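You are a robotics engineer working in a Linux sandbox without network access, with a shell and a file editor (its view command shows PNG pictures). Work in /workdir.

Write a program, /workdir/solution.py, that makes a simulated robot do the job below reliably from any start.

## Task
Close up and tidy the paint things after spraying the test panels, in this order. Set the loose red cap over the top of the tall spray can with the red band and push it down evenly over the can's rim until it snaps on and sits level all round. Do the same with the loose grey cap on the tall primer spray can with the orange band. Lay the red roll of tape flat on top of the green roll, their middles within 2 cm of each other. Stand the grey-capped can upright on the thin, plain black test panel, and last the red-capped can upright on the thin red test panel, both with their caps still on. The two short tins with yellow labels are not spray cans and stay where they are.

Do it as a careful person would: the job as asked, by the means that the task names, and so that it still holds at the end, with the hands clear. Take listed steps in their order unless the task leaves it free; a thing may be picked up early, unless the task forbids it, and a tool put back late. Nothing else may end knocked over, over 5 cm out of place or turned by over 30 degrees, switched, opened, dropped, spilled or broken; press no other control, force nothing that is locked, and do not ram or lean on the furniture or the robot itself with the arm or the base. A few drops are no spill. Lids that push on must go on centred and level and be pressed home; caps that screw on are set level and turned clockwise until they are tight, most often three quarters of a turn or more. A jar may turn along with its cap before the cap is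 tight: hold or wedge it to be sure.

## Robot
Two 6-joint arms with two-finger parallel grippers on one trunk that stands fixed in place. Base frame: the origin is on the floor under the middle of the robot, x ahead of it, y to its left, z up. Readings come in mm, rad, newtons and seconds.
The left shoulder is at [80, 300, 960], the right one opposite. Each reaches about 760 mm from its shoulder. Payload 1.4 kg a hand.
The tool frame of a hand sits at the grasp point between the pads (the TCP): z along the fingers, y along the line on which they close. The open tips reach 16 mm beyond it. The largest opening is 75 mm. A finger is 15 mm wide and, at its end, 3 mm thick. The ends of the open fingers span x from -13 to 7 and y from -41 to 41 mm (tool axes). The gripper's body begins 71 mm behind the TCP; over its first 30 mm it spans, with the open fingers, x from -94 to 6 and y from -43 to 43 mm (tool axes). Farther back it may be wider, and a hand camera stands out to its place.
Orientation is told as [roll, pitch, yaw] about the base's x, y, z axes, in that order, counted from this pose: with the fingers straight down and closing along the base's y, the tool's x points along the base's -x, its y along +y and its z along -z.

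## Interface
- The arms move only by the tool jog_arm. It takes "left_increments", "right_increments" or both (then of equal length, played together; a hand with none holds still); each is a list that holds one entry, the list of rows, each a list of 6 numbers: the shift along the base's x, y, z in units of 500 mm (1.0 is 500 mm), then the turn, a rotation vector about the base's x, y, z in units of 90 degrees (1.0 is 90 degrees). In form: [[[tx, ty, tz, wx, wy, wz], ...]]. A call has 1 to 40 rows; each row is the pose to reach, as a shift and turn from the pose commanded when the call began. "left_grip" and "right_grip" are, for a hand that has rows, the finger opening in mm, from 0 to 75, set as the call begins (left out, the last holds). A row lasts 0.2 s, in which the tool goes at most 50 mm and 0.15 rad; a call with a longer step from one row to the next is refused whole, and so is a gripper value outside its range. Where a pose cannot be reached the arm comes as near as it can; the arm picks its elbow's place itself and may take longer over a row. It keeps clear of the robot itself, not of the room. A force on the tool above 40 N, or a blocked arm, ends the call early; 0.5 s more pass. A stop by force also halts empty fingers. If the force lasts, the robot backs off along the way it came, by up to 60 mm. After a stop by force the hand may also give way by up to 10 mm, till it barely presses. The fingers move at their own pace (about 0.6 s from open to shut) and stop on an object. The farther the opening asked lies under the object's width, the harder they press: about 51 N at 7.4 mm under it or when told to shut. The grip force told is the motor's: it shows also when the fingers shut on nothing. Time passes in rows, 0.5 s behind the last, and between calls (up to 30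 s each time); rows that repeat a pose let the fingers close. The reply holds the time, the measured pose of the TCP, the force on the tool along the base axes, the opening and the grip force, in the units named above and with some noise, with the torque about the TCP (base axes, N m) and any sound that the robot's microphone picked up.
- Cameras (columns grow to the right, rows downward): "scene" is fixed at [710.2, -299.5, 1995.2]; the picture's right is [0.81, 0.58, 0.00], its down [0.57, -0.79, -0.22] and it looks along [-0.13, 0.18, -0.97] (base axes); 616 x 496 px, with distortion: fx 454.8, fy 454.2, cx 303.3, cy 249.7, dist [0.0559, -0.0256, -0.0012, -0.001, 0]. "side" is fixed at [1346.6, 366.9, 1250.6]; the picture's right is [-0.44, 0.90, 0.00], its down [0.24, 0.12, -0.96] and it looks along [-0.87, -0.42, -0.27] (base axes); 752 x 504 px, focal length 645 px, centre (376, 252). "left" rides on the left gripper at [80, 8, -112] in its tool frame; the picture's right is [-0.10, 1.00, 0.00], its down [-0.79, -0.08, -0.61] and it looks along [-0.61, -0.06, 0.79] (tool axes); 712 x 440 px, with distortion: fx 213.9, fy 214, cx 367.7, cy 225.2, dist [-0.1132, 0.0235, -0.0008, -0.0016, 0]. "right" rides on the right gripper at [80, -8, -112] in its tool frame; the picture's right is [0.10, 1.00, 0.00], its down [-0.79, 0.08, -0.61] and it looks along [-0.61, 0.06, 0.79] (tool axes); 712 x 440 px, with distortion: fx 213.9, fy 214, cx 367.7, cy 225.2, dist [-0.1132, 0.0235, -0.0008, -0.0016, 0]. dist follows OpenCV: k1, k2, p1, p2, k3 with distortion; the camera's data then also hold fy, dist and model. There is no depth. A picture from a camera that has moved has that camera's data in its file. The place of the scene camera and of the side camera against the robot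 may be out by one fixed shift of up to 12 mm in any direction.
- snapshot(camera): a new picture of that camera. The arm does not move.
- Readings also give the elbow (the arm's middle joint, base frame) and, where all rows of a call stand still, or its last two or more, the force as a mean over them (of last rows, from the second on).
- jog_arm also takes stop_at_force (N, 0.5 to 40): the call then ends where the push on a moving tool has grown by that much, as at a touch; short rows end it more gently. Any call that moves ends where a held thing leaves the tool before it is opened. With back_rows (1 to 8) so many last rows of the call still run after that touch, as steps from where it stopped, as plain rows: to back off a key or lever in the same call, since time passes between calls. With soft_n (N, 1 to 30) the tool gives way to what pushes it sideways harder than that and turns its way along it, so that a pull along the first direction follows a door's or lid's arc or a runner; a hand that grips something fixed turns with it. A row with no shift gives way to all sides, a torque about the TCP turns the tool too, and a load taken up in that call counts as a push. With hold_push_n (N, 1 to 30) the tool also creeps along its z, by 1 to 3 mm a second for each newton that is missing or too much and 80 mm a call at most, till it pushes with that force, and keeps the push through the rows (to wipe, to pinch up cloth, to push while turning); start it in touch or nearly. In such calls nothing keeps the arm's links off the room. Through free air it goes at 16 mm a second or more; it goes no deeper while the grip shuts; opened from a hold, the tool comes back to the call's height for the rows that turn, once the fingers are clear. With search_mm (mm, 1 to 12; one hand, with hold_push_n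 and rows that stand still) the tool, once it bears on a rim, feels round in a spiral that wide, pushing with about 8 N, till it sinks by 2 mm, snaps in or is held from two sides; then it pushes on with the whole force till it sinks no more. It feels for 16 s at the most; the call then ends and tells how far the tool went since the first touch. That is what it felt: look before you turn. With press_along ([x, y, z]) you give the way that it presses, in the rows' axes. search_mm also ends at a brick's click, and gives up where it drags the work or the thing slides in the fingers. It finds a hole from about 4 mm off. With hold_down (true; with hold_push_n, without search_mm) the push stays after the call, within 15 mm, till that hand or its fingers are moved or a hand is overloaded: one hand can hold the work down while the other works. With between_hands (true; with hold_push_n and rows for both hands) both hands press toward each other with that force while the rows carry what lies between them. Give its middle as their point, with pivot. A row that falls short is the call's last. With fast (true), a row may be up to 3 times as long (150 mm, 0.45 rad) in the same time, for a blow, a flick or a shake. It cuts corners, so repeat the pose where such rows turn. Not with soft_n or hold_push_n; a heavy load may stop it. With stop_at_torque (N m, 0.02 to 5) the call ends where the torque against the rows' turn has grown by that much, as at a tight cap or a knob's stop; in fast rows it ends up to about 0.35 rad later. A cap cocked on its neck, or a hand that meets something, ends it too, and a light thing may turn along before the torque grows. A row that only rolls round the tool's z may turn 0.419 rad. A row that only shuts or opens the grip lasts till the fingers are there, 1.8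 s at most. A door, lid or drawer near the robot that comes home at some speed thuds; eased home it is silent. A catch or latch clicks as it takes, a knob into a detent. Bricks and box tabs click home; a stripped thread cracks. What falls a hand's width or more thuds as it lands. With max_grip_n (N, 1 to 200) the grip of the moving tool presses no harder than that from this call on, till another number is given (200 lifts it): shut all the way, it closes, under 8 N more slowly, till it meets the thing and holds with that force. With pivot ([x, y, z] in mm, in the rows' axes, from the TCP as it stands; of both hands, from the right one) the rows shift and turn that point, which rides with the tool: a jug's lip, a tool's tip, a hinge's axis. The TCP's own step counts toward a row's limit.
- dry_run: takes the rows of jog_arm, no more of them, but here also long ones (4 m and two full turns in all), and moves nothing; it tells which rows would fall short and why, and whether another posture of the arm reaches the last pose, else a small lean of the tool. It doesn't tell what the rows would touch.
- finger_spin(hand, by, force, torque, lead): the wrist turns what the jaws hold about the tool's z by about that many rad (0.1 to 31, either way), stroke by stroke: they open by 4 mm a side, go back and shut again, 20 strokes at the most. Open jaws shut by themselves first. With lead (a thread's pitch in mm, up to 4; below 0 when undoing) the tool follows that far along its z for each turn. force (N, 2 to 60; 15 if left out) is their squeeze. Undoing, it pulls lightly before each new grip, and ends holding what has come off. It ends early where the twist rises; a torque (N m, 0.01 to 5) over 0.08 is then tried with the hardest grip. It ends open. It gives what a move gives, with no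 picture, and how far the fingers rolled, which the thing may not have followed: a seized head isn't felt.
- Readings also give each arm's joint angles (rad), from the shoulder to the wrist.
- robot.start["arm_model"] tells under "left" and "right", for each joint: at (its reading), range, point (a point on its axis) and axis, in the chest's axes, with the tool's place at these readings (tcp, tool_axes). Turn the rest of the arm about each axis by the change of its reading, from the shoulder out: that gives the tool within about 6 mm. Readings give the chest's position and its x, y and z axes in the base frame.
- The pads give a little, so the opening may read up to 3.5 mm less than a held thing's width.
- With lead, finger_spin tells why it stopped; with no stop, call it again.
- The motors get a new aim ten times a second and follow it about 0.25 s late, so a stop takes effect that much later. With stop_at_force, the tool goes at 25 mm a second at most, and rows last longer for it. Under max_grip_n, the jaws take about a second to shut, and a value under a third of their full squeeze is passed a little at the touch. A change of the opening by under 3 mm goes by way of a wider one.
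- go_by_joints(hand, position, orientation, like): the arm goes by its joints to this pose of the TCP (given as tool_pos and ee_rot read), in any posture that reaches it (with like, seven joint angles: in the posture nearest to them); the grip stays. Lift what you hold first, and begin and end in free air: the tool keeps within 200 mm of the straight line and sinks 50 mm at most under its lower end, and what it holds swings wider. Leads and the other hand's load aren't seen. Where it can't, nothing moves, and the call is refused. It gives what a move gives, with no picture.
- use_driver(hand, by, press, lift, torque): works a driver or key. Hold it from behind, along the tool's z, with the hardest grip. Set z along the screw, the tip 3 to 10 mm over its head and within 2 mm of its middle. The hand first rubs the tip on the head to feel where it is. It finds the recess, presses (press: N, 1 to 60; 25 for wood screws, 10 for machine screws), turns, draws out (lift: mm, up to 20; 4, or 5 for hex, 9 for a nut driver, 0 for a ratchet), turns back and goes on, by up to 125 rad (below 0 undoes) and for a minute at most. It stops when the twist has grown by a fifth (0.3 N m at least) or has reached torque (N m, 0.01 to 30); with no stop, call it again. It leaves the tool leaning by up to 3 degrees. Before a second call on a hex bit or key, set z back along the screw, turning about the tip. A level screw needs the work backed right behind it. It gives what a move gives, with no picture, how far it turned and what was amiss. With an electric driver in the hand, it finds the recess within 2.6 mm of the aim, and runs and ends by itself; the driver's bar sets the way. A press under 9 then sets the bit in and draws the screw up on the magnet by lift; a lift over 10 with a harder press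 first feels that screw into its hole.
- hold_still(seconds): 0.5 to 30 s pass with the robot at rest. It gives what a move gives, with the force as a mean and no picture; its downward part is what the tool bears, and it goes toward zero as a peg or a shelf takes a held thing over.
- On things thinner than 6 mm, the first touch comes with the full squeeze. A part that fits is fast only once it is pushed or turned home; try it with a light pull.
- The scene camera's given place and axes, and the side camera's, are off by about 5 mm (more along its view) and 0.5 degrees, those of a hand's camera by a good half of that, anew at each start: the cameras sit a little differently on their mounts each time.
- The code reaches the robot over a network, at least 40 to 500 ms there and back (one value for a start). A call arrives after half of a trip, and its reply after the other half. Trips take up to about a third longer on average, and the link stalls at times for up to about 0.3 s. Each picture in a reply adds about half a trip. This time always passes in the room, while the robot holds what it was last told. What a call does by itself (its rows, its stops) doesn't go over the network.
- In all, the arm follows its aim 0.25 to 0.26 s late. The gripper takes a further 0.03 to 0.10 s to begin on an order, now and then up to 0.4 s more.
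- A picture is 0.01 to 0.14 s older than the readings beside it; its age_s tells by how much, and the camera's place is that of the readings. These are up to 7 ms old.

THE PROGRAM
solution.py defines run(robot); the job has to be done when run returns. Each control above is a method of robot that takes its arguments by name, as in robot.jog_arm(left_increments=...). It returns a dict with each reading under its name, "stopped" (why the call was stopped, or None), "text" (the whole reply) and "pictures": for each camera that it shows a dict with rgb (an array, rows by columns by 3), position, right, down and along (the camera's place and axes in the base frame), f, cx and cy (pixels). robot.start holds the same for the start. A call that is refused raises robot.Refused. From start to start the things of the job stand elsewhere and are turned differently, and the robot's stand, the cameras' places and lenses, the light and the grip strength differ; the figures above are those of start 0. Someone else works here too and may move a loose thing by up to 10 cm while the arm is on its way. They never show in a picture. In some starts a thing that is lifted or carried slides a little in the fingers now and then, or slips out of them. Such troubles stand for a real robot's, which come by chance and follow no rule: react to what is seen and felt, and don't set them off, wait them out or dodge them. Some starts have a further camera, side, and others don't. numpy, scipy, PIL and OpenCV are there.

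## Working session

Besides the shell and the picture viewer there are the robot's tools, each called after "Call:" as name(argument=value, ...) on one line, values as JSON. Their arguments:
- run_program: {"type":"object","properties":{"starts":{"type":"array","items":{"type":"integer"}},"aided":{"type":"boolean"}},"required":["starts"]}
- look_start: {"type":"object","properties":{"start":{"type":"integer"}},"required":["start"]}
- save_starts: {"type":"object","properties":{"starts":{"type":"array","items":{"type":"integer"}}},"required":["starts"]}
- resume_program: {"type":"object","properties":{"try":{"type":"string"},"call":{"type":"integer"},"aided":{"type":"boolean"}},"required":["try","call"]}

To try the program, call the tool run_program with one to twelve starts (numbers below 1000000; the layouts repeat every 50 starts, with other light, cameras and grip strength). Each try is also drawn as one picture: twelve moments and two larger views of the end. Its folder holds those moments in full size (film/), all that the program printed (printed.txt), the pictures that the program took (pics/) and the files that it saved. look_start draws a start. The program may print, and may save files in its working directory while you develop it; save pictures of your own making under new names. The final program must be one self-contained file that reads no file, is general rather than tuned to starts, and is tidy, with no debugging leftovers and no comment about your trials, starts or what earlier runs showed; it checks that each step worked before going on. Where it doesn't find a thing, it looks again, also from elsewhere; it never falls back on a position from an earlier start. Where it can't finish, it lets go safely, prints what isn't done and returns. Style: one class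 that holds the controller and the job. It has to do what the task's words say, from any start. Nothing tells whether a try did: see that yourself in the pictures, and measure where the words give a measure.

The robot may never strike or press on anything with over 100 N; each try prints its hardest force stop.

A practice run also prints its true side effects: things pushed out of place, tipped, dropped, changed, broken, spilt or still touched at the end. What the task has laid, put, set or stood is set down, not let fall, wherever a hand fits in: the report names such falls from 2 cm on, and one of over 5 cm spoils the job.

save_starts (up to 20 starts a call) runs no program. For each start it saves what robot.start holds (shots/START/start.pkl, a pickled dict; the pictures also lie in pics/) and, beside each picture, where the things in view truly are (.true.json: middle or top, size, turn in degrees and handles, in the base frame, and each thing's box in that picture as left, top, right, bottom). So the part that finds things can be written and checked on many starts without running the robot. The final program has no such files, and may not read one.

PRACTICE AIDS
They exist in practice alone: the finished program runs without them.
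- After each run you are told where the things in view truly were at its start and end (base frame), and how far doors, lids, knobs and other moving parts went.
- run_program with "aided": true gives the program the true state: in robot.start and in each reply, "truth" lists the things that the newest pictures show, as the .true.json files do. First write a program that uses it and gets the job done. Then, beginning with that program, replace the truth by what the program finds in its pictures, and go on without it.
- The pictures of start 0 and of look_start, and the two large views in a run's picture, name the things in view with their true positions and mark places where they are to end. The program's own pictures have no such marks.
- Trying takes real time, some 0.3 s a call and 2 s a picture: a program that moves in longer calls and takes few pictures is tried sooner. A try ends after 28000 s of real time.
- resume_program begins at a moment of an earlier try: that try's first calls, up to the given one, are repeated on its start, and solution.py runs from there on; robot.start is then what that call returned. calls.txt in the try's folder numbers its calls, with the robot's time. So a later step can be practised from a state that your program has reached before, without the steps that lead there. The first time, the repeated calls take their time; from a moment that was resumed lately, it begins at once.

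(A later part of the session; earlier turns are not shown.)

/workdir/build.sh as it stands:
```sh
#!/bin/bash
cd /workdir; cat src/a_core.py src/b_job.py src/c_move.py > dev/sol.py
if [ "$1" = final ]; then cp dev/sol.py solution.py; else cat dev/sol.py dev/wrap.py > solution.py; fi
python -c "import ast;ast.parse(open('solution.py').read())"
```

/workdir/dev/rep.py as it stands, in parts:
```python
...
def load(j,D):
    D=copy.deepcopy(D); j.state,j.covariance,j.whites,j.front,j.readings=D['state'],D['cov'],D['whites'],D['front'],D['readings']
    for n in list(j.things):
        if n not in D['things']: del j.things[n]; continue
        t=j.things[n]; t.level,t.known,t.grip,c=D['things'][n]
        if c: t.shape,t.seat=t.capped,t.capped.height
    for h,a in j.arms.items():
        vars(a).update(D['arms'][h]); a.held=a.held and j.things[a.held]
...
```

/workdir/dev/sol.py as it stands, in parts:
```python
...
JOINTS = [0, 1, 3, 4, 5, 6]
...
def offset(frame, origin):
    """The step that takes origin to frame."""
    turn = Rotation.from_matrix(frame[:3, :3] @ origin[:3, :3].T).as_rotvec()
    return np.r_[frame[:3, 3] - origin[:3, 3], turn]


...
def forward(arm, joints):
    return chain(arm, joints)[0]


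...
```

```bash
cd /workdir; cat src/b_job.py
```

```text
# ---------------------------------------------------------------- the job

class Setback(Exception):
    """A step cannot go on as planned."""


class Stop(Setback):
    """The robot has ended a move early."""


class PaintJob:
    """The controller of both arms, the map of the table, and the job's steps."""

    def __init__(self, robot):
        self.robot, self.readings = robot, dict(robot.start)
        self.things, self.whites, self.front, self.sounds = {}, {}, None, ""
        self.slots = {"left": np.arange(9), "right": np.arange(9, 18), "scene": np.arange(18, 24)}
        self.add("red cap", round_shape(CAP, own="red"), CAP_STYLE, "red can", tin="red cap's tin")
        self.add("green tape", round_shape(TAPE, own="green"))
        self.add("red tape", round_shape(TAPE, own="red"), TAPE_STYLE, "green tape", tint=0.7)
        self.add("red panel", panel_shape("red"))
        self.add("black panel", panel_shape("black"))
        for colour, band, panel in (("red", "red", "red panel"), ("grey", "orange", "black panel")):
            self.add(colour + " can", round_shape(BODY + DOME, band=band), CAN_STYLE, panel,
                     seat=SEAT, capped=round_shape(CAPPED, band=band, own=colour))
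        self.add("grey cap", round_shape(CAP, own="grey"), CAP_STYLE, "grey can", tin="grey cap's tin")
        self.add("red cap's tin", round_shape(TIN))
        self.add("grey cap's tin", round_shape(TIN))
        # The state: joint errors and a shift for each arm, the scene camera's error, the things.
        self.state = np.zeros(24 + 3 * len(self.things))
        self.forget()
        chest = pose(square(np.array(robot.start["chest axes"]).T), robot.start["chest position"])
        self.arms = {hand: make_arm(robot.start["arm_model"][hand], chest) for hand in HANDS}
        for hand, arm in self.arms.items():
            arm.name, arm.held, arm.mount, arm.looked = hand, None, None, None
            self.read_joints(arm)
            arm.aim, arm.load, arm.sag, arm.drift = forward(arm, arm.joints), 0.0, 0.0, np.zeros(6)

    def add(self, name, shape, style=None, goal=None, tin=None, seat=None, capped=None, tint=-1):
        """Enter a thing: goal is what it is to go on, seat the height at which it bears others,
        tint how well its colour must match where its outline could be another thing's."""
        self.things[name] = SimpleNamespace(
            name=name, shape=shape, style=style, goal=goal, tin=tin, seat=seat or shape.height,
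            capped=capped, tint=tint, level=0.0, known=False, grip=None,
            slots=np.arange(3) + 24 + 3 * len(self.things))

    def width(self, arm):
        return self.readings[arm.name + "_gripper_width"]

    def read_joints(self, arm):
        turn = Rotation.from_euler("xyz", self.readings[arm.name + "_ee_rot"]).as_matrix()
        told = pose(turn @ facing(0, np.pi / 2), self.readings[arm.name + "_tool_pos"])
        angles = np.array(self.readings[arm.name + "_joint angles"])[JOINTS]
        arm.joints = solve(arm, told, angles)[0]

    # ------------------------------------------------------------ the map

    def forget(self):
        """Begin the map anew; the last places only count as obstacles from here on."""
        doubts = np.r_[np.tile(np.r_[PLAY, 2, 2, 3], 2), 9, 9, 10, [0.6 * DEG] * 3]
        self.state[:24] = 0
        self.covariance = np.diag(np.r_[doubts, np.ones(len(self.state) - 24)] ** 2)
        for thing in self.things.values():
            thing.known = False

    def saved(self):
        return (self.state.copy(), self.covariance.copy(),
                [(thing.level, thing.known) for thing in self.things.values()])

    def restore(self, state, covariance, marks):
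        self.state, self.covariance = state.copy(), covariance.copy()
        for thing, (level, known) in zip(self.things.values(), marks):
            thing.level, thing.known = level, known

    def tool(self, arm, joints=None, state=None):
        """Where the tool truly is at these readings of the joints."""
        error = (self.state if state is None else state)[self.slots[arm.name]]
        joints = arm.joints if joints is None else joints
        return pose(place=error[6:]) @ forward(arm, joints + error[:6])

    def joints_for(self, arm, goal, seed, margin):
        error = self.state[self.slots[arm.name]]
        joints, miss = solve(arm, pose(place=-error[6:]) @ goal, seed + error[:6], margin)
        return joints - error[:6], miss

    def eye(self, view, state=None):
        state = self.state if state is None else state
        if view.arm is None:
            return shifted(view.given, state[view.slots])
        return self.tool(view.arm, view.joints, state) @ view.arm.mount

    def stand(self, thing, state=None):
        x, y, yaw = (self.state if state is None else state)[thing.slots]
        return pose(rotation([0, 0, yaw]), (x, y, TABLE + thing.level))

    def place(self, thing, up=0.0):
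        return self.stand(thing)[:3, 3] + [0, 0, up]

    def standing(self, *but):
        return [thing for thing in self.things.values()
                if thing.known and thing.grip is None and all(thing is not one for one in but)]

    def put_on_map(self, thing, place, level, doubt, yaw=0.0):
        slots = thing.slots
        self.state[slots] = [place[0], place[1], yaw]
        self.covariance[slots, :] = self.covariance[:, slots] = 0
        self.covariance[slots, slots] = np.square([doubt, doubt, 1e-3 if thing.shape.round else 0.1])
        thing.level = level

    def loosen(self, slots, doubt):
        self.covariance[slots, slots] += np.square(doubt)

    def expect(self, view, thing):
        """The thing's pose in the camera's frame, how that hangs on the state, and its doubt."""
        def relative(state):
            return inv(self.eye(view, state)) @ self.stand(thing, state)

        frame, slope = relative(self.state), np.zeros((6, len(self.state)))
        for slot in (*view.slots, *thing.slots):
            nudge = 1e-3 * (np.arange(len(self.state)) == slot)
            slope[:, slot] = offset(relative(self.state + nudge), frame) / 1e-3
        return frame, slope, slope @ self.covariance @ slope.T + spread(frame, [0.4] * 3, [0.2] * 3)

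    def fuse(self, view, thing, fit):
        """Iterated Kalman update with the fit of one thing."""
        before = self.state
        for _ in range(2):
            frame, slope, doubt = self.expect(view, thing)
            gain = self.covariance @ slope.T @ inv(np.eye(6) + fit.information @ doubt)
            news = offset(fit.frame, frame) + slope @ (self.state - before)
            self.state = before + gain @ (fit.information @ news + fit.pull)
        after = self.covariance - gain @ fit.information @ slope @ self.covariance
        self.covariance = (after + after.T) / 2

    # ------------------------------------------------------------ seeing

    def picture(self, camera):
        view = make_view(self.robot.snapshot(camera=camera)["pictures"][camera])
        if camera not in self.whites:
            self.whites[camera] = table_white(view)
        if self.front is None and camera == "scene":
            self.front = table_front(view)
        develop(view, self.whites[camera])
        view.slots, view.arm, view.hand = self.slots[camera], self.arms.get(camera), []
        if view.arm:
            self.attach(view, view.arm)
        view.links = [link for arm in self.arms.values() if arm is not view.arm
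                      for link in link_hulls(chain(arm, arm.joints)[1], self.tool(arm))]
        return view

    def attach(self, view, arm):
        """Tie a hand camera's view to its arm's posture and its fingers."""
        if arm.mount is None:
            arm.told = inv(view.given) @ forward(arm, arm.joints)
            fingers = locate(view, finger_shape(), arm.told, spread(arm.told, [3] * 3, [0.05] * 3))
            arm.mount = inv(fingers.frame if fingers and fingers.edges > 0.5 else arm.told)
        view.joints = arm.joints = solve(arm, view.given @ arm.told, arm.joints)[0]
        if arm.looked is not None:
            moved = abs(arm.joints - arm.looked)
            self.loosen(view.slots[:6], PLAY * 0.3 * np.minimum(1, 0.15 + moved + moved.max()))
        arm.looked = arm.joints
        finger = np.array(FINGER_EDGE + FINGER_ROOT) + [1, self.width(arm) / 2 - 37.5, 1]
        view.hand = [(inv(arm.mount), hull(part)) for part in (finger, finger * [1, -1, 1], PALM)]

    def blockers(self, view, *but):
        """The solids that may hide things, each as its pose in the camera's frame and its hull."""
        solids = [(self.stand(thing), thing.shape.hull) for thing in self.standing(*but)
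                  if thing.shape.round]
        solids += [(self.tool(arm) @ arm.held.grip, arm.held.shape.hull)
                   for arm in self.arms.values() if arm.held and all(arm.held is not one for one in but)]
        back = inv(self.eye(view))
        return [(back @ frame, planes) for frame, planes in solids + view.links] + view.hand

    def track(self, view, thing):
        """Fit a thing where the map has it, and take a good fit into the map."""
        frame, _, doubt = self.expect(view, thing)
        fit = locate(view, thing.shape, frame, doubt, self.blockers(view, thing))
        if fit:
            fit.good = fit.edges > 0.4 and fit.score > 0.6 and fit.surprise < 4.5
            if fit.good:
                self.fuse(view, thing, fit)
        return fit

    def fits(self, thing, views):
        return list(filter(None, (self.track(view, thing) for view in views)))

    def is_gone(self, thing, views):
        self.loosen(thing.slots[:2], 1.5)
        return sum(fit.share * min(fit.edges - 0.4, fit.colour - thing.tint)
                   for fit in self.fits(thing, views)) < -0.1

    def evidence(self, thing, views):
        """How strongly the views show this very thing at its place; below 0 they speak against it."""
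        fits = self.fits(thing, views)
        if max((fit.colour for fit in fits), default=0) < 0.35:
            return -1.0
        return sum(fit.share ** 2 * max(-0.25, fit.score - 0.55 - 0.1 * max(0, fit.surprise - 4))
                   for fit in fits)

    def haunts(self, thing, thorough):
        """Where to search for a thing: what to fit with it, its level, the patches and their size."""
        tin, goal = self.things.get(thing.tin), self.things.get(thing.goal)
        table = [patch for patch in product(range(self.front + 50, 850, 100), range(-600, 601, 100))
                 if np.hypot(patch[0] - 60, abs(patch[1]) - 300) < 800]
        if goal and goal.known:
            yield [thing], goal.level + goal.seat, [self.place(goal)[:2]], 50
        elif thing.style is TAPE_STYLE:  # the one roll may hide the other
            yield [thing, goal], goal.seat, table, 100
        if tin:
            yield [thing, tin], tin.seat, table, 100
        if thorough or not tin:
            yield [thing], 0.0, table, 100
        if thorough and self.place(thing)[0]:
            steps = product((-100, -50, 0, 50, 100), repeat=2)
            yield [thing], 0.0, [self.place(thing)[:2] + step for step in steps], 50

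    def candidates(self, thing, view, parts, level, patches, size):
        """The likeliest few places (x, y, yaw) in one view that other things leave free."""
        taken = [(self.place(other)[:2], 55) for other in self.standing(*parts)
                 if other.shape.round == thing.shape.round and other.level + other.seat > level + 3
                 and level + thing.seat > other.level + 3]
        found = []
        for _, x, y, yaw in sweep(view, thing.shape, self.eye(view), TABLE + level, patches, size,
                                  self.blockers(view, *parts)):
            if len(found) < 4 and all(norm(spot - [x, y]) > gap for spot, gap in taken):
                taken.append((np.array([x, y]), 25))
                found.append((x, y, yaw))
        return found

    def find(self, thing, views, thorough):
        """Search for a thing, and map it where the evidence of all the views is best."""
        start = best = self.saved()
        most = 0.2 if thorough else 0.4
        for (parts, level, patches, size), view in product(self.haunts(thing, thorough), views):
            for x, y, yaw in self.candidates(thing, view, parts, level, patches, size):
                evidence = []
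                for part, height, doubt in zip(parts, (level, 0.0), (12, 4)):
                    self.put_on_map(part, (x, y), height, doubt, yaw)
                    part.known = True
                    evidence.append(self.evidence(part, sorted(views, key=lambda one: one is not view)))
                    x, y, _ = self.place(part)
                if evidence[0] > 0.1 and evidence[-1] > -0.2 and sum(evidence) > most:
                    most, best = sum(evidence), self.saved()
                self.restore(*start)
            if most > 0.6 and not thorough:
                break
        self.restore(*best)
        return most

    def align(self, view, marks, anew=False):
        """Take what a hand's camera shows of these things into the map, and give their fits.
        If they fit badly, the arm's errors are sought anew."""
        start, options = self.saved(), []
        for first in (None, *marks):  # a wrong first fit misleads all that follow, so each gets its turn
            if first and not anew:
                self.loosen(view.slots[:6], KK * PLAY)
                self.loosen(first.slots[:2], 3)
            fits = {thing.name: self.track(view, thing)
                    for thing in sorted(marks, key=lambda thing: thing is not first)}
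            seen = list(filter(None, fits.values()))
            merit = sum(fit.share * (fit.edges - 0.3) for fit in seen if fit.good)
            if not (first or anew) and sum(fit.share * (fit.edges - 0.5) for fit in seen) >= 0:
                return fits
            options.append((merit + 0.1 * (first is None), self.saved(), fits))
            self.restore(*start)
        _, best, fits = max(options, key=lambda option: option[0])
        self.restore(*best)
        return fits

    def register(self, scene, *views):
        """Find the hands' errors from the things that the scene camera shows plainly."""
        for thing in self.things.values():
            if not thing.known and not thing.capped and "tin" not in thing.name:
                self.find(thing, [scene], False)
        marks = self.standing()
        for view in views:
            self.align(view, marks, anew=True)
        for thing in marks:
            thing.known = False

    def review(self):
        """Check the whole map with all the cameras. Tells whether anything has changed place."""
        self.readings.update(self.robot.hold_still(seconds=1.5))
        for arm in self.arms.values():
            self.read_joints(arm)
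        views = [self.picture(camera) for camera in ("scene", *HANDS)]
        for view in views[1:]:
            self.check_grip(view)
        before = [(thing, self.place(thing)) for thing in self.standing()]
        if not before:
            self.register(*views)
        for thing, _ in before:
            thing.known = not self.is_gone(thing, views)
        for thorough, thing in product((False, True), self.things.values()):
            if not thing.known and thing.grip is None:
                self.find(thing, views, thorough)
        return any(not thing.known or norm(self.place(thing) - place) > 8 for thing, place in before)

    def watch(self):
        """A setback if the scene camera shows that something has been moved."""
        views = [self.picture("scene")]
        if any(self.is_gone(thing, views) for thing in self.standing()) and self.review():
            raise Setback("something on the table has been moved")

    def look(self, arm, focus=None):
        """Update the map from the hand's camera. A setback if focus is not where it was."""
        view = self.picture(arm.name)
        self.check_grip(view)
        if focus:
            self.loosen(focus.slots[:2], 1.5)
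        eye = self.eye(view)[:3, 3]
        nearest = sorted(self.standing(), key=lambda thing: (thing is not focus) * norm(self.place(thing) - eye))
        fits = self.align(view, nearest[:6])
        if focus and not (fits[focus.name] and fits[focus.name].good) and self.review():
            raise Setback(f"the {focus.name} is not where it was")

    def check_grip(self, view):
        """Measure how a held thing sits in the fingers. It counts as moved only on clear evidence."""
        thing, tool = view.arm.held, inv(view.arm.mount)
        if thing is None:
            return
        blockers = self.blockers(view, thing)

        def attempt(guess, slide, turn):
            doubt = spread(tool, (slide, 0.7, slide), (0.4, turn, 0.4), guess[:3, 3] - tool[:3, 3])
            return locate(view, thing.shape, guess, doubt, blockers)

        guess, needed = tool @ thing.grip, 0.4
        if thing.style.weight:  # a heavy thing may have slid a long way down
            fits = [(attempt(guess @ pose(place=(0, 0, -drop)), 3, 1), drop) for drop in range(0, 81, 10)]
            fit, drop = max(fits, key=lambda pair: pair[0].score - 0.05 * (pair[1] > 0) if pair[0] else -1)
            guess = guess @ pose(place=(0, 0, (inv(guess) @ fit.frame)[2, 3] if drop else 0))
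        for slide, turn, lead in ((2.5, 0.1, 0.14), (5, 5, 0.03), (12, 15, 0)):
            fit = attempt(guess, slide, turn)
            if fit and fit.edges > needed:
                thing.grip = view.arm.mount @ fit.frame
            needed = max(needed, 0.5, fit.edges + lead if fit else 0)
```

```bash
cd /workdir; cat src/c_move.py
```

```text
    # ------------------------------------------------------------ moving

    def play(self, arm, aims, **options):
        """Command these poses in turn."""
        rows, arm.sag = [], 0.0
        for last, aim in zip([arm.aim, *aims], aims):
            step = offset(aim, last)
            count = 1 + int(max(norm(step[:3]) / 45, norm(step[3:]) / 0.13))
            rows += [shifted(last, step * (k + 1) / count) for k in range(count)]
        for first in range(0, len(rows), 40):
            part = rows[first:first + 40]
            steps = [(offset(aim, arm.aim) / np.repeat([500, 90 * DEG], 3)).tolist() for aim in part]
            reply = self.robot.jog_arm(**{arm.name + "_increments": [steps]}, **options)
            self.readings.update(reply)
            self.sounds += reply["text"].partition("heard:")[2]
            self.read_joints(arm)
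            arm.aim = part[-1]
            lost = arm.held if arm.held and self.width(arm) < 2 * arm.held.shape.radius - 20 else None
            if lost:
                self.let_go(arm).known, arm.load = False, 0.0
            if reply["stopped"]:
                arm.drift = np.zeros(6)
                arm.aim = aim_for(arm, arm.joints, arm.load)
            if lost:
                raise Setback(f"the {lost.name} has slipped out of the fingers")
            if reply["stopped"]:
                raise Stop(f"the {arm.name} arm {reply['stopped']}")

    def follow(self, arm, stations, stride=35):
        """Move the tool along straight lines, allowing for the joints' friction and the load."""
        joints, aims = arm.joints, []
        trim = offset(arm.aim, aim_for(arm, joints, arm.load))
        trim /= max(1, norm(trim[:3]) / 35, norm(trim[3:]) / 0.06)
        arm.load = arm.held.style.weight if arm.held else 0.0
        for goal in in_steps([self.tool(arm), *stations], stride):
            step = self.joints_for(arm, goal, joints, 0.03)[0] - joints
            arm.drift, count = (arm.drift + step / 0.002).clip(-1, 1), 1 + int(abs(step).max() / 0.07)
            for _ in range(count):
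                joints = joints + step / count
                aims.append(shifted(aim_for(arm, joints, arm.load + 1.15 * arm.sag), trim))
        try:
            self.play(arm, aims)
        except Stop as stop:
            miss = offset(forward(arm, joints), forward(arm, arm.joints))
            if not arm.load or "blocked" not in str(stop) or norm(miss[:2]) > 25:
                raise
            # The robot has taken the load's lag for a block, and the hand has sagged from the
            # pose it had reached. That is likely to recur, so the next move aims higher by as much.
            arm.aim = aims[-1]
            arm.load = arm.sag = arm.load * np.clip(self.burden(arm) - 1, 0, 0.7)
            arm.aim = aim_for(arm, arm.joints, arm.load)
        if arm.load and self.foot(arm)[2] > TABLE + 18 and self.burden(arm) < 0.7:
            thing = arm.held
            if self.level_under(self.foot(arm), thing.shape.radius) <= PANEL[2]:
                self.release(arm)
            raise Setback(f"the {thing.name} has slid down in the fingers")

    def burden(self, arm):
        """What share of its load the hand bears, judged by how far the soft joints let it nod."""
        empty = aim_for(arm, arm.joints, 0.0)
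        nod = offset(aim_for(arm, arm.joints, arm.load), empty)[3:]
        return offset(arm.aim, empty)[3:] @ nod / (nod @ nod)

    def push(self, arm, *forces):
        """Bear straight down with these forces in turn. Gives how far the tool has sunk."""
        height = self.tool(arm)[2, 3]
        ramp = [push for start, end in zip((-arm.load, *forces), forces)
                for push in np.linspace(start, end, 3 + int(abs(end - start) / 1.8))]
        arm.load, arm.drift = 0.0, np.zeros(6)
        with suppress(Stop):  # to be blocked is no mishap here
            self.play(arm, [aim_for(arm, arm.joints, -push) for push in ramp])
            arm.load = -forces[-1]
        return height - self.tool(arm)[2, 3]

    def is_at(self, arm, goal, tolerance):
        miss, tolerance = offset(goal, self.tool(arm)), max(tolerance, 6 * (arm.sag > 0))
        return (abs(miss[:3] @ goal[:3, 1]) < tolerance and norm(miss[:3]) < 1.7 * tolerance
                and norm(miss[3:]) < (0.5 + 0.5 * tolerance) * DEG)

    def settle(self, arm, goal, tolerance, stride=25):
        for _ in range(4):
            if self.is_at(arm, goal, tolerance):
                break
            self.follow(arm, [goal], stride)

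    def home_in(self, arm, focus, goal, tolerance):
        """Look and move by turns until the tool is at goal(), which hangs on the map."""
        for _ in range(5):
            self.settle(arm, goal(), 0.7 * tolerance)
            self.look(arm, focus)
            if self.is_at(arm, goal(), tolerance):
                return
        if not self.is_at(arm, goal(), 2.5 * tolerance):
            raise Setback(f"the {arm.name} hand cannot be lined up")

    def set_jaws(self, arm, opening):
        self.play(arm, [arm.aim] * 4, **{arm.name + "_grip": opening})

    # ------------------------------------------------------------ planning

    def room(self, arm, tools, seed, load=None, but=()):
        """Free space round the arm and its load at each of these poses; below -50 out of reach."""
        fingers = np.array(FINGER_BALLS) + [0, self.width(arm) / 2 - 37.5, 0, 0]
        balls = np.array([ball * np.array([1, side, 1, 1]) for ball in (*BODY_BALLS, *fingers)
                          for side in (1, -1)])
        if load:
            shape, grip = load
            rims = [(np.cos(angle) * shape.radius, np.sin(angle) * shape.radius, height)
                    for angle in np.arange(12) * 30 * DEG for height in (0, shape.height)]
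            balls = np.vstack([balls, np.c_[carry(grip, rims), np.zeros(len(rims))]])
        things = [thing for thing in self.things.values()
                  if thing.grip is None and all(thing is not one for one in but)]
        tops = np.array([self.place(thing, thing.shape.height) for thing in things])
        radii = np.array([thing.shape.radius for thing in things])
        joints, free = seed, np.zeros(len(tools))
        for k, tool in enumerate(tools):
            joints, miss = self.joints_for(arm, tool, joints, 0.12)
            if miss > 1:
                free[k:] = -50 - miss
                break
            points = chain(arm, joints)[1]
            centres = np.vstack([carry(tool, balls[:, :3]), np.linspace(*points[2:4], 7), points[4]])
            sizes = np.r_[balls[:, 3], [38] * 8]
            wide = norm(centres[:, None, :2] - tops[:, :2], axis=2) - radii
            over = centres[:, None, 2] - tops[:, 2]
            gaps = np.hypot(wide.clip(0), over.clip(0)) + np.maximum(wide, over).clip(None, 0)
            table = (centres[:, 2] - sizes)[:2 * len(BODY_BALLS)].min() - TABLE
            elbow = 60 * (joints[2] - arm.limits[2, 0])
            free[k] = min(40, (gaps.min(1) - sizes).min(), table, elbow)
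        return free

    def best_heading(self, arm, thing, grip, place, loaded):
        """The merit and the heading that leave the hand most room at a place and on the way in."""
        stations, load = (thing.style.drop, (thing.shape, grip)) if loaded else (thing.style.grasp, None)
        but = [other for other in self.things.values()
               if other is thing or norm((self.place(other) - place)[:2]) < 30]
        bearing, options = np.arctan2(*(place - arm.points[0])[1::-1]), []
        for aside in (0, -8, 8, -16, 16, -24, 24, -32, 32, -42, 42, -54, 54):
            tool = tool_for(grip, place, bearing + aside * DEG)
            tools = [backed(tool, *station) for station in stations] + [tool]
            room = self.room(arm, tools, arm.zero, load, but).min()
            options.append((min(room, 25) - 0.2 * abs(aside), bearing + aside * DEG))
            if room >= 25 or (aside == 0 and room < -70):
                break
        return max(options)

    def plan(self, thing, target):
        """The merit, hand, grip and heading that serve best to take a thing to its target."""
        style, start, options = thing.style, self.place(thing), [(-np.inf,) * 4]
        for arm in self.arms.values():
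            far = norm(start - arm.points[0]) + norm(target - arm.points[0])
            for rank, pitch in enumerate(style.pitches):
                grip = style.grip(pitch * DEG)
                there, _ = self.best_heading(arm, thing, grip, target, True)
                if there > -50:
                    here, heading = self.best_heading(arm, thing, grip, start, False)
                    options.append((min(here, there) - rank - (far - 1200) / 100, arm, grip, heading))
                    if min(here, there) >= 22:
                        break
        return max(options, key=lambda option: option[0])

    def detours(self, arm, start, goal):
        """Poses behind and above both ends of a way, also turned to point away from the shoulder."""
        high, poses = max(start[2, 3], goal[2, 3]), []
        for end, back, rise in product((start, goal), (0, 60, 130, 220), (None, 0, 25, 60, 110, 170)):
            tool = backed(end, back, 0 if rise is None else high + rise - end[2, 3])
            reach = tool[:3, 3] - arm.points[0]
            aside = np.arctan2(reach[1], reach[0]) - heading_of(tool)
            if back == 0 or norm(reach[:2]) > 280:
                poses += [tool, shifted(tool, np.r_[0, 0, 0, 0, 0, aside])][:1 + (abs(aside) > 0.2)]
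        return poses

    def travel(self, arm, goal):
        """Go to a pose by a short way that keeps clear of things, with a load low and over the table."""
        start, load = self.tool(arm), arm.held and (arm.held.shape, arm.held.grip)
        stops = np.array([start, goal, *self.detours(arm, start, goal)])
        ends = [self.room(arm, [end], arm.joints, load)[0] for end in (start, goal)]

        def lack(tools):
            """By how much the room falls short of 22 mm, or of what there can be near an end."""
            away = norm(np.array(tools)[:, None, :3, 3] - stops[:2, :3, 3], axis=2)
            needed = (ends + (away - 30).clip(0) / 4).min(1).clip(None, 25) - 3
            return max(0, (needed - self.room(arm, tools, arm.joints, load)).max())

        places = stops[:, :3, 3]
        costs = norm(places[:, None] - places, axis=2) + 60 * abs(stops[:, None] - stops)[..., :3, :3].max((2, 3))
        if load:
            feet = (stops @ arm.held.grip)[:, :3, 3]
            costs *= 1 + (np.maximum.outer(feet[:, 2], feet[:, 2]) - TABLE) / 100
            costs += 12 * (self.front + 60 - feet[:, 0]).clip(0)
        costs += 50 + 100 * np.array([lack([stop]) for stop in stops])
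        lacks = {}
        while len(lacks) < 500:  # only the legs of the cheapest way so far are checked
            before, way = dijkstra(costs, indices=0, return_predecessors=True)[1], [1]
            while way[0]:
                way.insert(0, before[way[0]])
            legs = list(zip(way, way[1:]))
            if all(leg in lacks for leg in legs):
                break
            for leg in set(legs) - set(lacks):
                lacks[leg] = lack(in_steps(stops[list(leg)], 50))
                costs[leg] += 100 * lacks[leg]
        if max(lacks[leg] for leg in legs) > 12 or ends[1] < -5:
            raise Setback(f"the {arm.name} arm has no free way")
        if not (arm.held and arm.held.style.weight):
            return self.follow(arm, stops[way[1:]])
        for begin, end in zip(stops[way], stops[way[1:]]):  # in stages, so that a slide is soon noticed
            step = offset(end, begin)
            for share in np.linspace(0, 1, 2 + int(norm(step[:3]) / 60))[1:]:
                self.follow(arm, [shifted(begin, step * share)], 25)
                self.check_grip(self.picture(arm.name))
                if (inv(load[1]) @ arm.held.grip)[2, 3] < -10:
                    raise Setback(f"the {arm.held.name} has slid down in the fingers")

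    def park(self, arm, lookout=LOOKOUTS[0]):
        (x, y, z), heading, pitch = lookout
        side = np.sign(arm.points[0, 1])
        goal = pose(facing(side * heading * DEG, pitch * DEG), (x, side * y, z))
        if arm.mount is None:
            self.follow(arm, [backed(self.tool(arm), 15, 105), goal])
        elif not self.is_at(arm, goal, 15):
            self.travel(arm, goal)

    # ------------------------------------------------------------ handling

    def approach(self, arm, focus, goal, stations, tolerances):
        """Go in towards goal() by way of the stations, looking at each."""
        self.travel(arm, backed(goal(), *stations[0]))
        if not arm.held and self.width(arm) < 72:
            self.set_jaws(arm, 75)
        self.watch()
        self.look(arm, focus)
        for station, tolerance in zip(stations[1:], tolerances):
            self.home_in(arm, focus, lambda: backed(goal(), *station), tolerance)

    def pick(self, thing, target):
        """Grip a thing so that it can go to target. Gives the arm that holds it."""
        merit, arm, grip, heading = self.plan(thing, target)
        if merit < -15:
            raise Setback(f"there is no room or reach to move the {thing.name}")
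        for other in self.arms.values():
            if other is not arm:
                self.park(other)

        def goal():
            return tool_for(grip, self.place(thing), heading)

        self.approach(arm, thing, goal, thing.style.grasp, (4, 2))
        self.settle(arm, goal(), 2, 15)
        self.set_jaws(arm, 0)
        if abs(self.width(arm) - 2 * thing.shape.radius + 1) > 4:
            self.set_jaws(arm, 75)
            raise Setback(f"the fingers have missed the {thing.name}")
        miss = offset(inv(self.tool(arm)) @ goal() @ grip, grip)
        thing.grip, arm.held = shifted(grip, miss * [1, 0, 1, 0, 1, 0]), thing  # the jaws square it
        return arm

    def hoist(self, arm):
        """Raise the held thing clear of what it has stood on and of what is under it now."""
        thing, foot = arm.held, self.foot(arm)
        height = max(thing.level, self.level_under(foot, thing.shape.radius)) + 33
        if foot[2] < TABLE + height - 12:
            self.settle(arm, self.upright(arm, height), 8, 20)
            self.look(arm)

    def bring(self, arm, target, focus=None):
        """Carry the held thing to target(), and lower it till it is borne there."""
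        thing = arm.held
        self.hoist(arm)
        _, heading = self.best_heading(arm, thing, thing.grip, target(), True)

        def goal():
            return tool_for(thing.grip, target(), heading)

        self.approach(arm, focus, goal, thing.style.drop, (2 * thing.style.tolerance, thing.style.tolerance))
        self.follow(arm, [goal()], 7)
        self.push(arm, 2)
        if abs(offset(goal(), self.tool(arm))[2]) > 12 + 8 * thing.style.weight:
            self.follow(arm, [backed(goal(), *thing.style.drop[1])], 15)
            raise Setback(f"the {thing.name} does not come to rest where it should")

    def foot(self, arm):
        return (self.tool(arm) @ arm.held.grip)[:3, 3]

    def upright(self, arm, height):
        """The tool's pose that has the held thing upright, this high over the table where it is."""
        place = np.r_[self.foot(arm)[:2], TABLE + height]
        return tool_for(arm.held.grip, place, heading_of(self.tool(arm)))

    def level_under(self, place, radius=0.0):
        """Height above the table of what would bear a thing that is put down at this place."""
        return max([0.0] + [thing.level + thing.seat for thing in self.standing()
                            if norm((self.place(thing) - place)[:2]) < thing.shape.radius + radius])

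    def let_go(self, arm):
        thing, foot = arm.held, self.foot(arm)
        self.put_on_map(thing, foot, self.level_under(foot), 3)
        thing.grip = arm.held = None
        return thing

    def release(self, arm):
        """Take the pressure off, open the fingers and draw them back."""
        self.push(arm, 0)
        thing = self.let_go(arm)
        self.set_jaws(arm, 75)
        self.follow(arm, [backed(self.tool(arm), *station) for station in thing.style.grasp[:0:-1]], 25)

    def put_back(self, arm):
        if arm.held:
            thing = arm.held
            self.bring(arm, lambda: self.place(thing))
            self.release(arm)

    def put_down(self, arm):
        """Lower a held thing onto whatever lies under it."""
        if arm.held:
            with suppress(Stop):
                self.follow(arm, [self.upright(arm, self.level_under(self.foot(arm)))], 10)
            self.push(arm, 2)
            self.release(arm)

    def reseat(self, arm):
        """Open the fingers for a moment, so that the cap settles level on the can, and grip anew."""
        self.set_jaws(arm, 72)
        self.set_jaws(arm, 0)
        can, tool = self.things[arm.held.goal], self.tool(arm)
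        arm.held.grip = inv(tool) @ pose(rotation([0, 0, heading_of(tool)]), self.place(can, can.seat + 3))

    def press_home(self, arm):
        """Press the held cap down until it snaps, and try it with a pull too light to lift the can."""
        self.sounds = ""
        for force in (18, 18, 25):
            self.push(arm, force, 0)
            if "snap" in self.sounds:
                break
            self.reseat(arm)
        if self.push(arm, -2.2) < -4.5:
            self.follow(arm, [backed(self.tool(arm), 0, 25)], 15)
            raise Setback(f"the {arm.held.name} has not snapped on")

    # ------------------------------------------------------------ steps

    def put_on_goal(self, thing):
        """One step of the job: put a thing on what it belongs on."""
        base = self.things[thing.goal]

        def target():
            return self.place(base, base.seat)

        if not (thing.known and base.known):
            raise Setback(f"the {(base if thing.known else thing).name} cannot be found")
        arm = next((arm for arm in self.arms.values() if arm.held is thing), None)
        if arm is None:
            for other in self.arms.values():
                self.put_back(other)
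            arm = self.pick(thing, target())
        self.bring(arm, target, base if base.shape.round else None)
        if base.capped:
            self.press_home(arm)
            del self.things[thing.name]
            thing, base.shape, base.seat = base, base.capped, base.capped.height
        self.release(arm)
        self.look(arm, thing)

    def is_done(self, thing):
        base = self.things[thing.goal]
        return (not base.capped and thing.grip is None
                and norm(self.place(thing) - self.place(base, base.seat)) < 11)

    def to_do(self):
        """The things that are not yet in place, in the order of the job; a fitted cap is its can's."""
        order = ("red cap", "grey cap", "red tape", "grey can", "red can")
        things = [self.things[name] for name in order if name in self.things]
        return [thing for thing in things if not self.is_done(thing)]

    def missing(self):
        return [thing for thing in self.things.values() if not thing.known and "tin" not in thing.name]

    def survey(self, lookouts):
        """Bring the map up to date, looking from one lookout after the other for what is missing."""
        for lookout in lookouts:
            if lookout:
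                for arm in self.arms.values():
                    self.put_back(arm)
                    with suppress(Setback):
                        self.park(arm, lookout)
                if len(self.missing()) > (0 if lookout is LOOKOUTS[0] else 2):
                    self.forget()
            self.review()
            if not self.missing():
                return

    def run(self):
        lookouts = LOOKOUTS
        for _ in range(14):
            try:
                self.survey(lookouts)
                if not self.to_do():
                    return print("Both cans are capped and on their panels; the tapes are stacked.")
                for thing in self.to_do():
                    self.put_on_goal(thing)
                lookouts = LOOKOUTS
            except (Setback, self.robot.Refused) as why:
                print(f"Setback: {why}.")
                lookouts = [None] + LOOKOUTS
        self.give_up()

    def give_up(self):
        for arm in self.arms.values():
            for action in (self.put_back, self.put_down, self.park):
                try:
                    action(arm)
                except (Setback, self.robot.Refused) as why:
                    print(f"Setback: {why}.")
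        for thing in self.to_do():
            print(f"Not done: the {thing.name} is not on the {thing.goal}.")


def run(robot):
    PaintJob(robot).run()
```

```bash
cd /workdir; cat dev/cal.py; cat dev/al.py; cat dev/wrap.py
```

```text
import sys,pickle,glob; sys.path.insert(0,'/workdir/dev')
from sol import *
from scipy.optimize import least_squares
np.set_printoptions(precision=1,suppress=True,linewidth=200)
K={'cap':('lid',25.75),'can':('spray can',89.5),'tape':('insulating tape',9.5),'panel':('paint test panel',2.5),'tin':('small wax polish tin',36)}
def one(d):
    calls,frames=pickle.load(open(d+'/log.pkl','rb')); st=calls[0][2]; out=[]
    chest=pose(square(np.array(st["chest axes"]).T),st["chest position"])
    import re; E={}
    for l in open(d+'/log.txt'):
        m=re.match(r'\s*(\d+) +\d+ PIC (left|right) .*dq \[(.*)\]',l)
        if m: E[int(m[1])]=np.array(m[3].split(),float)*DEG
    for h in HANDS:
        arm=make_arm(st['arm_model'][h],chest); obs=[]; told=None; q=None
        F={f['call']:f for f in frames}
        for i,(n,k,r) in enumerate(calls):
            if h+'_joint angles' in r: q=np.array(r[h+'_joint angles'])[JOINTS]; P=pose(Rotation.from_euler('xyz',r[h+'_ee_rot']).as_matrix()@facing(0,np.pi/2),r[h+'_tool_pos'])
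            if n=='snapshot' and k['camera']==h and i in F:
                p=r['pictures'][h]; G=pose(square(np.array([p[x] for x in('right','down','along')]).T),p['position'])
                if told is None: told=inv(G)@P
                qq=solve(arm,G@told,q)[0]; pts=[]; cam=forward(arm,qq+E[i])@inv(told)
                for name,hh,fr,good in F[i]['fits']:
                    kind,z=K[name.split()[-1]]; c=carry(fr,[0,0,z]); T=[np.array(o['centre']) for o in r['truth'] if o['name']==kind and o['tilt']<2]
                    if good and T and norm(c)<420:
                        t=min(T,key=lambda t:norm(t-carry(cam,c)))
                        if norm(t-carry(cam,c))<50: pts.append((c,t))
                if pts: obs.append((qq,np.array([a for a,b in pts]),np.array([b for a,b in pts])))
        if len(obs)<10: continue
        def res(x):
            M=inv(told)@shifted(np.eye(4),x[9:]); R=[(carry(forward(arm,qq+x[:6])@M,c)+x[6:9]-t).ravel()/2 for qq,c,t in obs]
            return np.r_[np.concatenate(R)*0.5,x[:6]/(5*DEG),x[6:9]/2,x[9:12]/3,x[12:]/(0.4*DEG)]
        s=least_squares(res,np.zeros(15),loss='soft_l1',x_scale=np.r_[[.02]*6,[3]*6,[.005]*3]); r=res(s.x)[:-15].reshape(-1,3)*4
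        q0=obs[len(obs)//2][0]; e=offset(forward(arm,q0+s.x[:6]),forward(arm,q0))
        out.append((d[5:],h,s.x[:6]/DEG,s.x[6:9],np.median(norm(r,axis=1)),e[:3]))
    return out
if __name__=='__main__':
    from multiprocessing import Pool
    R=sum(Pool(2).map(one,sorted(glob.glob('runs/02[125]_*'))),[]); pickle.dump(R,open('dev/cal.pkl','wb'))
    Q=np.array([r[2] for r in R]); print(len(R),'mean',Q.mean(0),'sd',Q.std(0),'max',abs(Q).max(0)); print(np.corrcoef(Q.T)); print('shift',np.mean([r[3] for r in R],0),np.std([r[3] for r in R],0),'res',np.percentile([r[4] for r in R],[50,90,100]))
    print('tool err sd',np.std([r[5] for r in R],0))
    for r in sorted(R,key=lambda r:-norm(r[5]))[:7]: print(*r)
import sys; sys.path.insert(0,'/workdir/dev')
from rep import *
import sol as S, time
np.set_printoptions(precision=1,suppress=True,linewidth=200)
_R={}
def setup(d,call):
    if d not in _R: _R[d]=Replay(d),pickle.load(open(d+'/states.pkl','rb'))
    r,st=_R[d]; x=next(x for x in st if x['call']==call); j=S.PaintJob(r); load(j,x['job']); r.i=call-1
    return j,x,r
def show(fits): return ' '.join('%s%s%.2f'%(''.join(w[:2] for w in n.split()),'+' if f.good else '-',f.edges) for n,f in fits.items() if f)
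def test(d,call,kick=None):
    j,x,r=setup(d,call); arm=j.arms[x['arm']]; j.review=lambda:False; f=j.align; o={}
    if kick is not None: j.state[j.slots[arm.name][:6]]+=kick
    j.align=lambda *a:o.setdefault('f',f(*a)); t=time.process_time()
    j.look(arm,x['focus'] and j.things[x['focus']])
    return j,arm,x,o['f'],time.process_time()-t
if __name__=='__main__':
    for k in(0.4,0.7,1.0):
        S.KK=k
        for d,calls in(('runs/025_start36',(44,52,56,75,118)),('runs/033_start28',(9,15,21,29))):
            for c in calls:
                j,arm,x,f,t=test(d,c); print(k,d[5:],c,x['focus'],j.state[j.slots[arm.name][:6]]/S.DEG,show(f),'%.1fs'%t)


# ---- development only
import pickle as _pk, time as _time, builtins as _bi, traceback as _tb
np.set_printoptions(precision=1,suppress=True,linewidth=220)
class _Proxy:
    def __init__(s,r,log): s.r=r; s.start=r.start; s.Refused=r.Refused; s.log=log; s.calls=[('start',{},r.start)]; s.truth=r.start.get('truth'); s.t=0; s.npic=0
    def __getattr__(s,n):
        def f(**k):
            rep=getattr(s.r,n)(**k); s.calls.append((n,k,rep)); s.t=rep.get('t',s.t)
            if n=='snapshot': s.truth=rep.get('truth'); s.npic+=1
            else:
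                x=[l for l in rep['text'].split('\n') if not l.startswith(('left','right','chest','t:'))]
                if x: s.log('   TEXT',x)
            return rep
        return f
_KIND={'cap':'lid','can':'spray can','tape':'insulating tape','panel':'paint test panel','tin':'small wax polish tin'}
_HOOK=None
def _dev(robot,out='log.txt',save=True):
    fo=open(out,'w')
    def log(*a): _bi.print('%3d %5.0f'%(len(px.calls)-1,px.t),*a,file=fo); fo.flush()
    px=_Proxy(robot,log); j=PaintJob(px); depth=[0]; frames=[]
    global print
    print=lambda *a:(log('SAY',*a),_bi.print(int(px.t),*a))
    def true(t,p):
        c=[o for o in px.truth or [] if o['name']==_KIND[t.name.split()[-1]]]
        if not c: return None
        o=min(c,key=lambda o:norm(np.array(o['centre'])-p)); return o if norm(np.array(o['centre'])[:2]-p[:2])<60 else None
    def wrap(n,post):
        if not hasattr(j,n): return
        f=getattr(j,n)
        def g(*a,**k):
            if n in('find','register'): depth[0]+=1
            t0=_time.process_time()
            try: r=f(*a,**k)
            finally:
                if n in('find','register'): depth[0]-=1
            j._dt=_time.process_time()-t0
            post(r,*a,**k); return r
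        setattr(j,n,g)
    def p_pic(v,c):
        v.dev=dict(call=len(px.calls)-1,fits=[]); frames.append(v.dev); v.cam=c
        if v.arm: log('PIC',c,'tool',j.tool(v.arm)[:3,3],'pitch %.1f'%(-np.arcsin(j.tool(v.arm)[2,2])/DEG),'dq',j.state[v.slots[:6]]/DEG,'w',j.width(v.arm))
        else: log('PIC',c)
    def p_track(fit,v,t):
        if fit and not depth[0]:
            o=true(t,j.place(t,t.shape.height/2)); v.dev['fits'].append((t.name,t.shape.height,fit.frame,fit.good))
            log('     %-14s %s %s e%.2f c%.2f s%.1f h%.1f'%(t.name,v.cam[0],'ok' if fit.good else '--',fit.edges,fit.colour,fit.surprise,fit.share),'err',None if o is None else (j.place(t)[:2]-o['centre'][:2]), '' if o is None or o['tilt']<1 else 'TILT %s'%o['tilt'])
    def p_grip(_,v):
        arm=v.arm; t=arm.held
        if t is None: return
        fr=inv(arm.mount)@t.grip; m=render(v,t.shape,fr,j.blockers(v,t),2.5); fit=m and SimpleNamespace(frame=fr,edges=rate(v,m,np.zeros((1,6)),1.0)[0][0],colour=rate(v,m,np.zeros((1,6)),1.0)[1][0],surprise=0,share=m.share)
        P=j.tool(arm)@t.grip; hh={'cap':25.75,'can':89.5,'tape':9.5}[t.name.split()[-1]]; c=carry(P,[0,0,hh]); o=true(t,c)
        if fit: v.dev['fits'].append((t.name,t.shape.height,fit.frame,True))
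        log('     HELD',t.name,'e%.2f c%.2f s%.1f h%.1f'%(fit.edges,fit.colour,fit.surprise,fit.share) if fit else None,'grip',carry(t.grip,[0,0,hh]),t.grip[:3,2]/DEG,'tilt',P[:2,2]/DEG,'err',None if o is None else (c-o['centre'],o['tilt']))
    def p_search(r,t,views,*a,**k):
        o=true(t,j.place(t,t.shape.height/2)); log('FIND',t.name,t.known,'%.2f'%(r or 0),j.place(t),None if o is None else j.place(t)[:2]-o['centre'][:2],'cpu %.1f'%j._dt)
    def p_follow(r,arm,st,*a,**k):
        e=offset(j.tool(arm),st[-1]); log('  move',arm.name[0],len(st),st[-1][:3,3],'miss',e[:3],e[3:]/DEG,'bur %.2f'%j.burden(arm) if arm.load else '','trim',offset(arm.aim,aim_for(arm,arm.joints,arm.load))*[1,1,1,1000,1000,1000])
    wrap('picture',p_pic); wrap('track',p_track); wrap('check_grip',p_grip); wrap('find',p_search); wrap('follow',p_follow)
    wrap('plan',lambda r,t,*a:log('PLAN',t.name,'%.1f'%r[0],*([r[1].name,'pitch %.0f'%(-np.arcsin(inv(r[2])[2,2])/DEG),'heading %.0f'%(r[3]/DEG)] if r[0]>-1e9 else []),'cpu %.1f'%j._dt))
    wrap('travel',lambda r,*a,**k:log('TRAVEL','cpu %.1f'%j._dt))
    wrap('push',lambda r,arm,*f:log('PUSH',f,'%.1f'%r,j.tool(arm)[:3,3]))
    wrap('register',lambda r,*a:log('REGISTER',j.state[:6]/DEG,j.state[9:15]/DEG,'cpu %.1f'%j._dt))
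    wrap('review',lambda r,*a:log('REVIEW',r))
    wrap('is_gone',lambda r,t,v:r and log('GONE',t.name,len(v)))
    wrap('set_jaws',lambda r,arm,o:log('JAWS',o,j.width(arm),j.tool(arm)[:3,3]))
    if _HOOK: _HOOK(j,px,log)
    t0=_time.process_time()
    try: j.run()
    except Exception: log(_tb.format_exc()); raise
    finally:
        log('END cpu',_time.process_time()-t0,'pics',px.npic); fo.close()
        if save:
            for n,k,r in px.calls:
                for p in r.get('pictures',{}).values(): p['rgb']=cv2.imencode('.png',np.ascontiguousarray(p['rgb']))[1]
            _pk.dump((px.calls,frames),open('log.pkl','wb'))
def run(robot): _dev(robot)
```

```bash
cd /workdir; ./build.sh; python - <<'E'
s=open('dev/cal.py').read()
s=s.replace("x[6:9]/2,","x[6:9]/40,").replace("q0=obs[len(obs)//2][0]; e=offset(forward(arm,q0+s.x[:6]),forward(arm,q0))","q0=np.array(st[h+'_joint angles'])[JOINTS]; e=offset(forward(arm,q0+s.x[:6]),forward(arm,q0)); OBS=(arm,told,obs,q0)")
s=s.replace("e[:3]))","e[:3],OBS))").replace("print(*r)","print(*r[:6])").replace("dev/cal.pkl","dev/cal2.pkl")
open('dev/cal2.py','w').write(s)
E
OMP_NUM_THREADS=1 timeout 550 python dev/cal2.py; python - <<'E'
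import sys; sys.path.insert(0,'dev')
from sol import *
import pickle
np.set_printoptions(precision=2,suppress=True,linewidth=200)
R=pickle.load(open('dev/cal2.pkl','rb'))
S=np.array([r[3] for r in R]);E=np.array([r[5] for r in R]);Q=np.array([r[2] for r in R])
print('sum mean/sd',(S+E).mean(0),(S+E).std(0))
A=np.c_[Q,np.ones(len(Q))]; c=np.linalg.lstsq(A,S,rcond=None)[0]; print(c.T,(S-A@c).std(0))
c=np.linalg.lstsq(A,E,rcond=None)[0]; print(c.T)
E
```

```text
70 mean [-0.1  0.5  0.2  0.4 -0.3 -0.1] sd [0.5 0.4 0.5 2.6 1.4 2.1] max [1.2 1.6 2.3 9.2 3.3 6.1]
[[ 1.   0.2  0.1 -0.   0.9 -0.1]
 [ 0.2  1.  -0.4 -0.   0.   0.2]
 [ 0.1 -0.4  1.   0.3 -0.  -0.2]
 [-0.  -0.   0.3  1.  -0.1 -0. ]
 [ 0.9  0.  -0.  -0.1  1.  -0.1]
 [-0.1  0.2 -0.2 -0.  -0.1  1. ]]
shift [ 3.5 -0.3  3.6] [11.2  2.6  4. ] res [1.6 2.  2.5]
tool err sd [11.9  2.8  2.8]
022_start28 right [ 0.8  0.8  2.3  8.5 -1.6 -0.9] [40.8 -8.2  9.5] 1.5815923720439118 [-48.3   8.2  -1.6]
025_start28 right [-0.4 -0.4  1.9  9.2 -2.8 -1.7] [43.2 -1.7 -5.1] 2.3692902024082474 [-47.7   5.    6.1]
021_start17 left [ 0.4  1.4 -0.2 -4.9  0.5 -0. ] [-22.   -0.2  14.4] 1.5330827553433788 [ 20.2  -0.6 -10.4]
021_start14 left [ 0.1  1.  -0.7 -3.6 -1.3 -2.4] [-16.2   1.6   8.3] 1.3657660632003614 [17.4 -2.5 -5.9]
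025_start37 left [-1.2 -0.2  0.3  4.  -2.9  2.2] [17.7  3.1 -2.2] 1.9289327871834971 [-17.8  -3.4   4. ]
021_start16 right [ 0.1  0.6  0.3  3.8 -0.4  1.6] [19.  -2.6  2. ] 1.8625711239490554 [-18.1   2.9  -0.7]
025_start34 left [ 0.5  0.   0.3  3.7  1.7 -2.8] [15.7 -4.5 -3.6] 1.4719550032927904 [-16.8   4.5   2.1]
sum mean/sd [0.08 0.12 0.93] [1.79 1.58 2.21]
[[-0.25 -0.12  3.23  4.04  0.22  0.02  1.28]
 [-1.33  0.09 -0.02 -0.19  0.42  0.12 -0.16]
 [-1.2   9.07  5.21 -0.84  0.26 -0.01 -1.37]] [1.37 2.47 1.73]
[[ 0.23 -1.34 -5.38 -4.17 -0.09  0.    0.06]
 [ 1.36 -0.29  0.79  0.17 -0.21 -0.09  0.28]
 [ 1.13 -5.47 -3.01  0.88 -0.41 -0.    0.06]]
```

```bash
cd /workdir; for d in runs/025_*; do echo $d $(grep -c "REVIEW False" $d/log.txt) $(grep -c "REVIEW True" $d/log.txt) $(grep -c SAY $d/log.txt); done; cat dev/sv3.py; cat dev/rep.py | head -60
```

```text
runs/025_start23 2 0 1
runs/025_start28 14 0 18
runs/025_start29 3 1 3
runs/025_start33 2 0 1
runs/025_start34 2 0 1
runs/025_start35 2 0 1
runs/025_start36 7 2 3
runs/025_start37 2 0 1
runs/025_start38 2 0 1
runs/025_start39 2 0 1
runs/025_start72 2 0 1
runs/025_start73 2 0 1
"""offline review on logs"""
import sys; sys.path.insert(0,'dev')
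from sv import *
Fake.hold_still=lambda s,seconds:{}
def one(d):
    fk=Fake(d); j=PaintJob(fk); t0=time.process_time(); f=j.find; M={}
    def g(t,v,l): M[t.name]=f(t,v,l)
    j.find=g; j.review(); out=d[5:]
    E={t.name:j.place(t)[:2]-fk.T[t.name.replace(" cap's","")]['centre'][:2] for t in j.things.values()}
    m=np.median(list(E.values()),0)
    for t in j.things.values(): out+=' |%s %.2f %2.0f L%.0f'%('' if t.known else 'MISS',M.get(t.name,0),norm(E[t.name]-m),t.level)
    return out+' front%.0f'%(j.front-fk.T['red tin']['centre'][0])+' cpu%.0f'%(time.process_time()-t0)
if __name__=='__main__':
    from multiprocessing import Pool
    for o in Pool(2).imap(one,sys.argv[1:] or DIRS()): print(o)
"""replay a logged run; dump the job's state before each look/review"""
import sys,pickle,copy,importlib,cv2,numpy as np
sys.path.insert(0,'/workdir/dev')
class End(BaseException): pass
class Replay:
    class Refused(Exception): pass
    def __init__(s,d):
        s.calls=pickle.load(open(d+'/log.pkl','rb'))[0]; s.i=0; s.start=s.calls[0][2]
    def reply(s,i):
        r=dict(s.calls[i][2]); r['pictures']={c:dict(p,rgb=cv2.imdecode(p['rgb'],1)) for c,p in r.get('pictures',{}).items()}; return r
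    def __getattr__(s,n):
        def f(**k):
            s.i+=1
            if s.i>=min(len(s.calls),getattr(Replay,"most",999)) or s.calls[s.i][0]!=n or (n=='snapshot' and s.calls[s.i][1]!=k): raise End
            return s.reply(s.i)
        return f
def dump(j):
    return copy.deepcopy(dict(state=j.state,cov=j.covariance,whites=j.whites,front=j.front,readings={k:v for k,v in j.readings.items() if k!='pictures'},
      things={n:(t.level,t.known,t.grip,t.shape is t.capped) for n,t in j.things.items()},
      arms={h:{k:(v.name if k=='held' and v else v) for k,v in vars(a).items()} for h,a in j.arms.items()}))
def load(j,D):
    D=copy.deepcopy(D); j.state,j.covariance,j.whites,j.front,j.readings=D['state'],D['cov'],D['whites'],D['front'],D['readings']
    for n in list(j.things):
        if n not in D['things']: del j.things[n]; continue
        t=j.things[n]; t.level,t.known,t.grip,c=D['things'][n]
        if c: t.shape,t.seat=t.capped,t.capped.height
    for h,a in j.arms.items():
        vars(a).update(D['arms'][h]); a.held=a.held and j.things[a.held]
def one(a):
    d,mod,res=a; S=importlib.import_module(mod); r=Replay(d); j=S.PaintJob(r); out=[]; S.print=lambda *a:None
    if res:
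        for c in('red','grey'):
            del j.things[c+' cap']; t=j.things[c+' can']; t.shape,t.seat=t.capped,t.capped.height
    for n in('look','review'):
        def g(*a,f=getattr(j,n),n=n):
            out.append(dict(kind=n,call=r.i+1,arm=a[0].name if a else None,focus=a[1].name if len(a)>1 and a[1] else None,job=dump(j))); return f(*a)
        setattr(j,n,g)
    try: j.run()
    except End: pass
    pickle.dump(out,open(d+'/states.pkl','wb')); return d,r.i,len(r.calls),len(out)
if __name__=='__main__':
    import glob; from multiprocessing import Pool
    jobs=[(d,sys.argv[1],False) for p in sys.argv[2:] for d in sorted(glob.glob(p))]
    for o in Pool(2).imap(one,jobs): print(o,flush=True)
```

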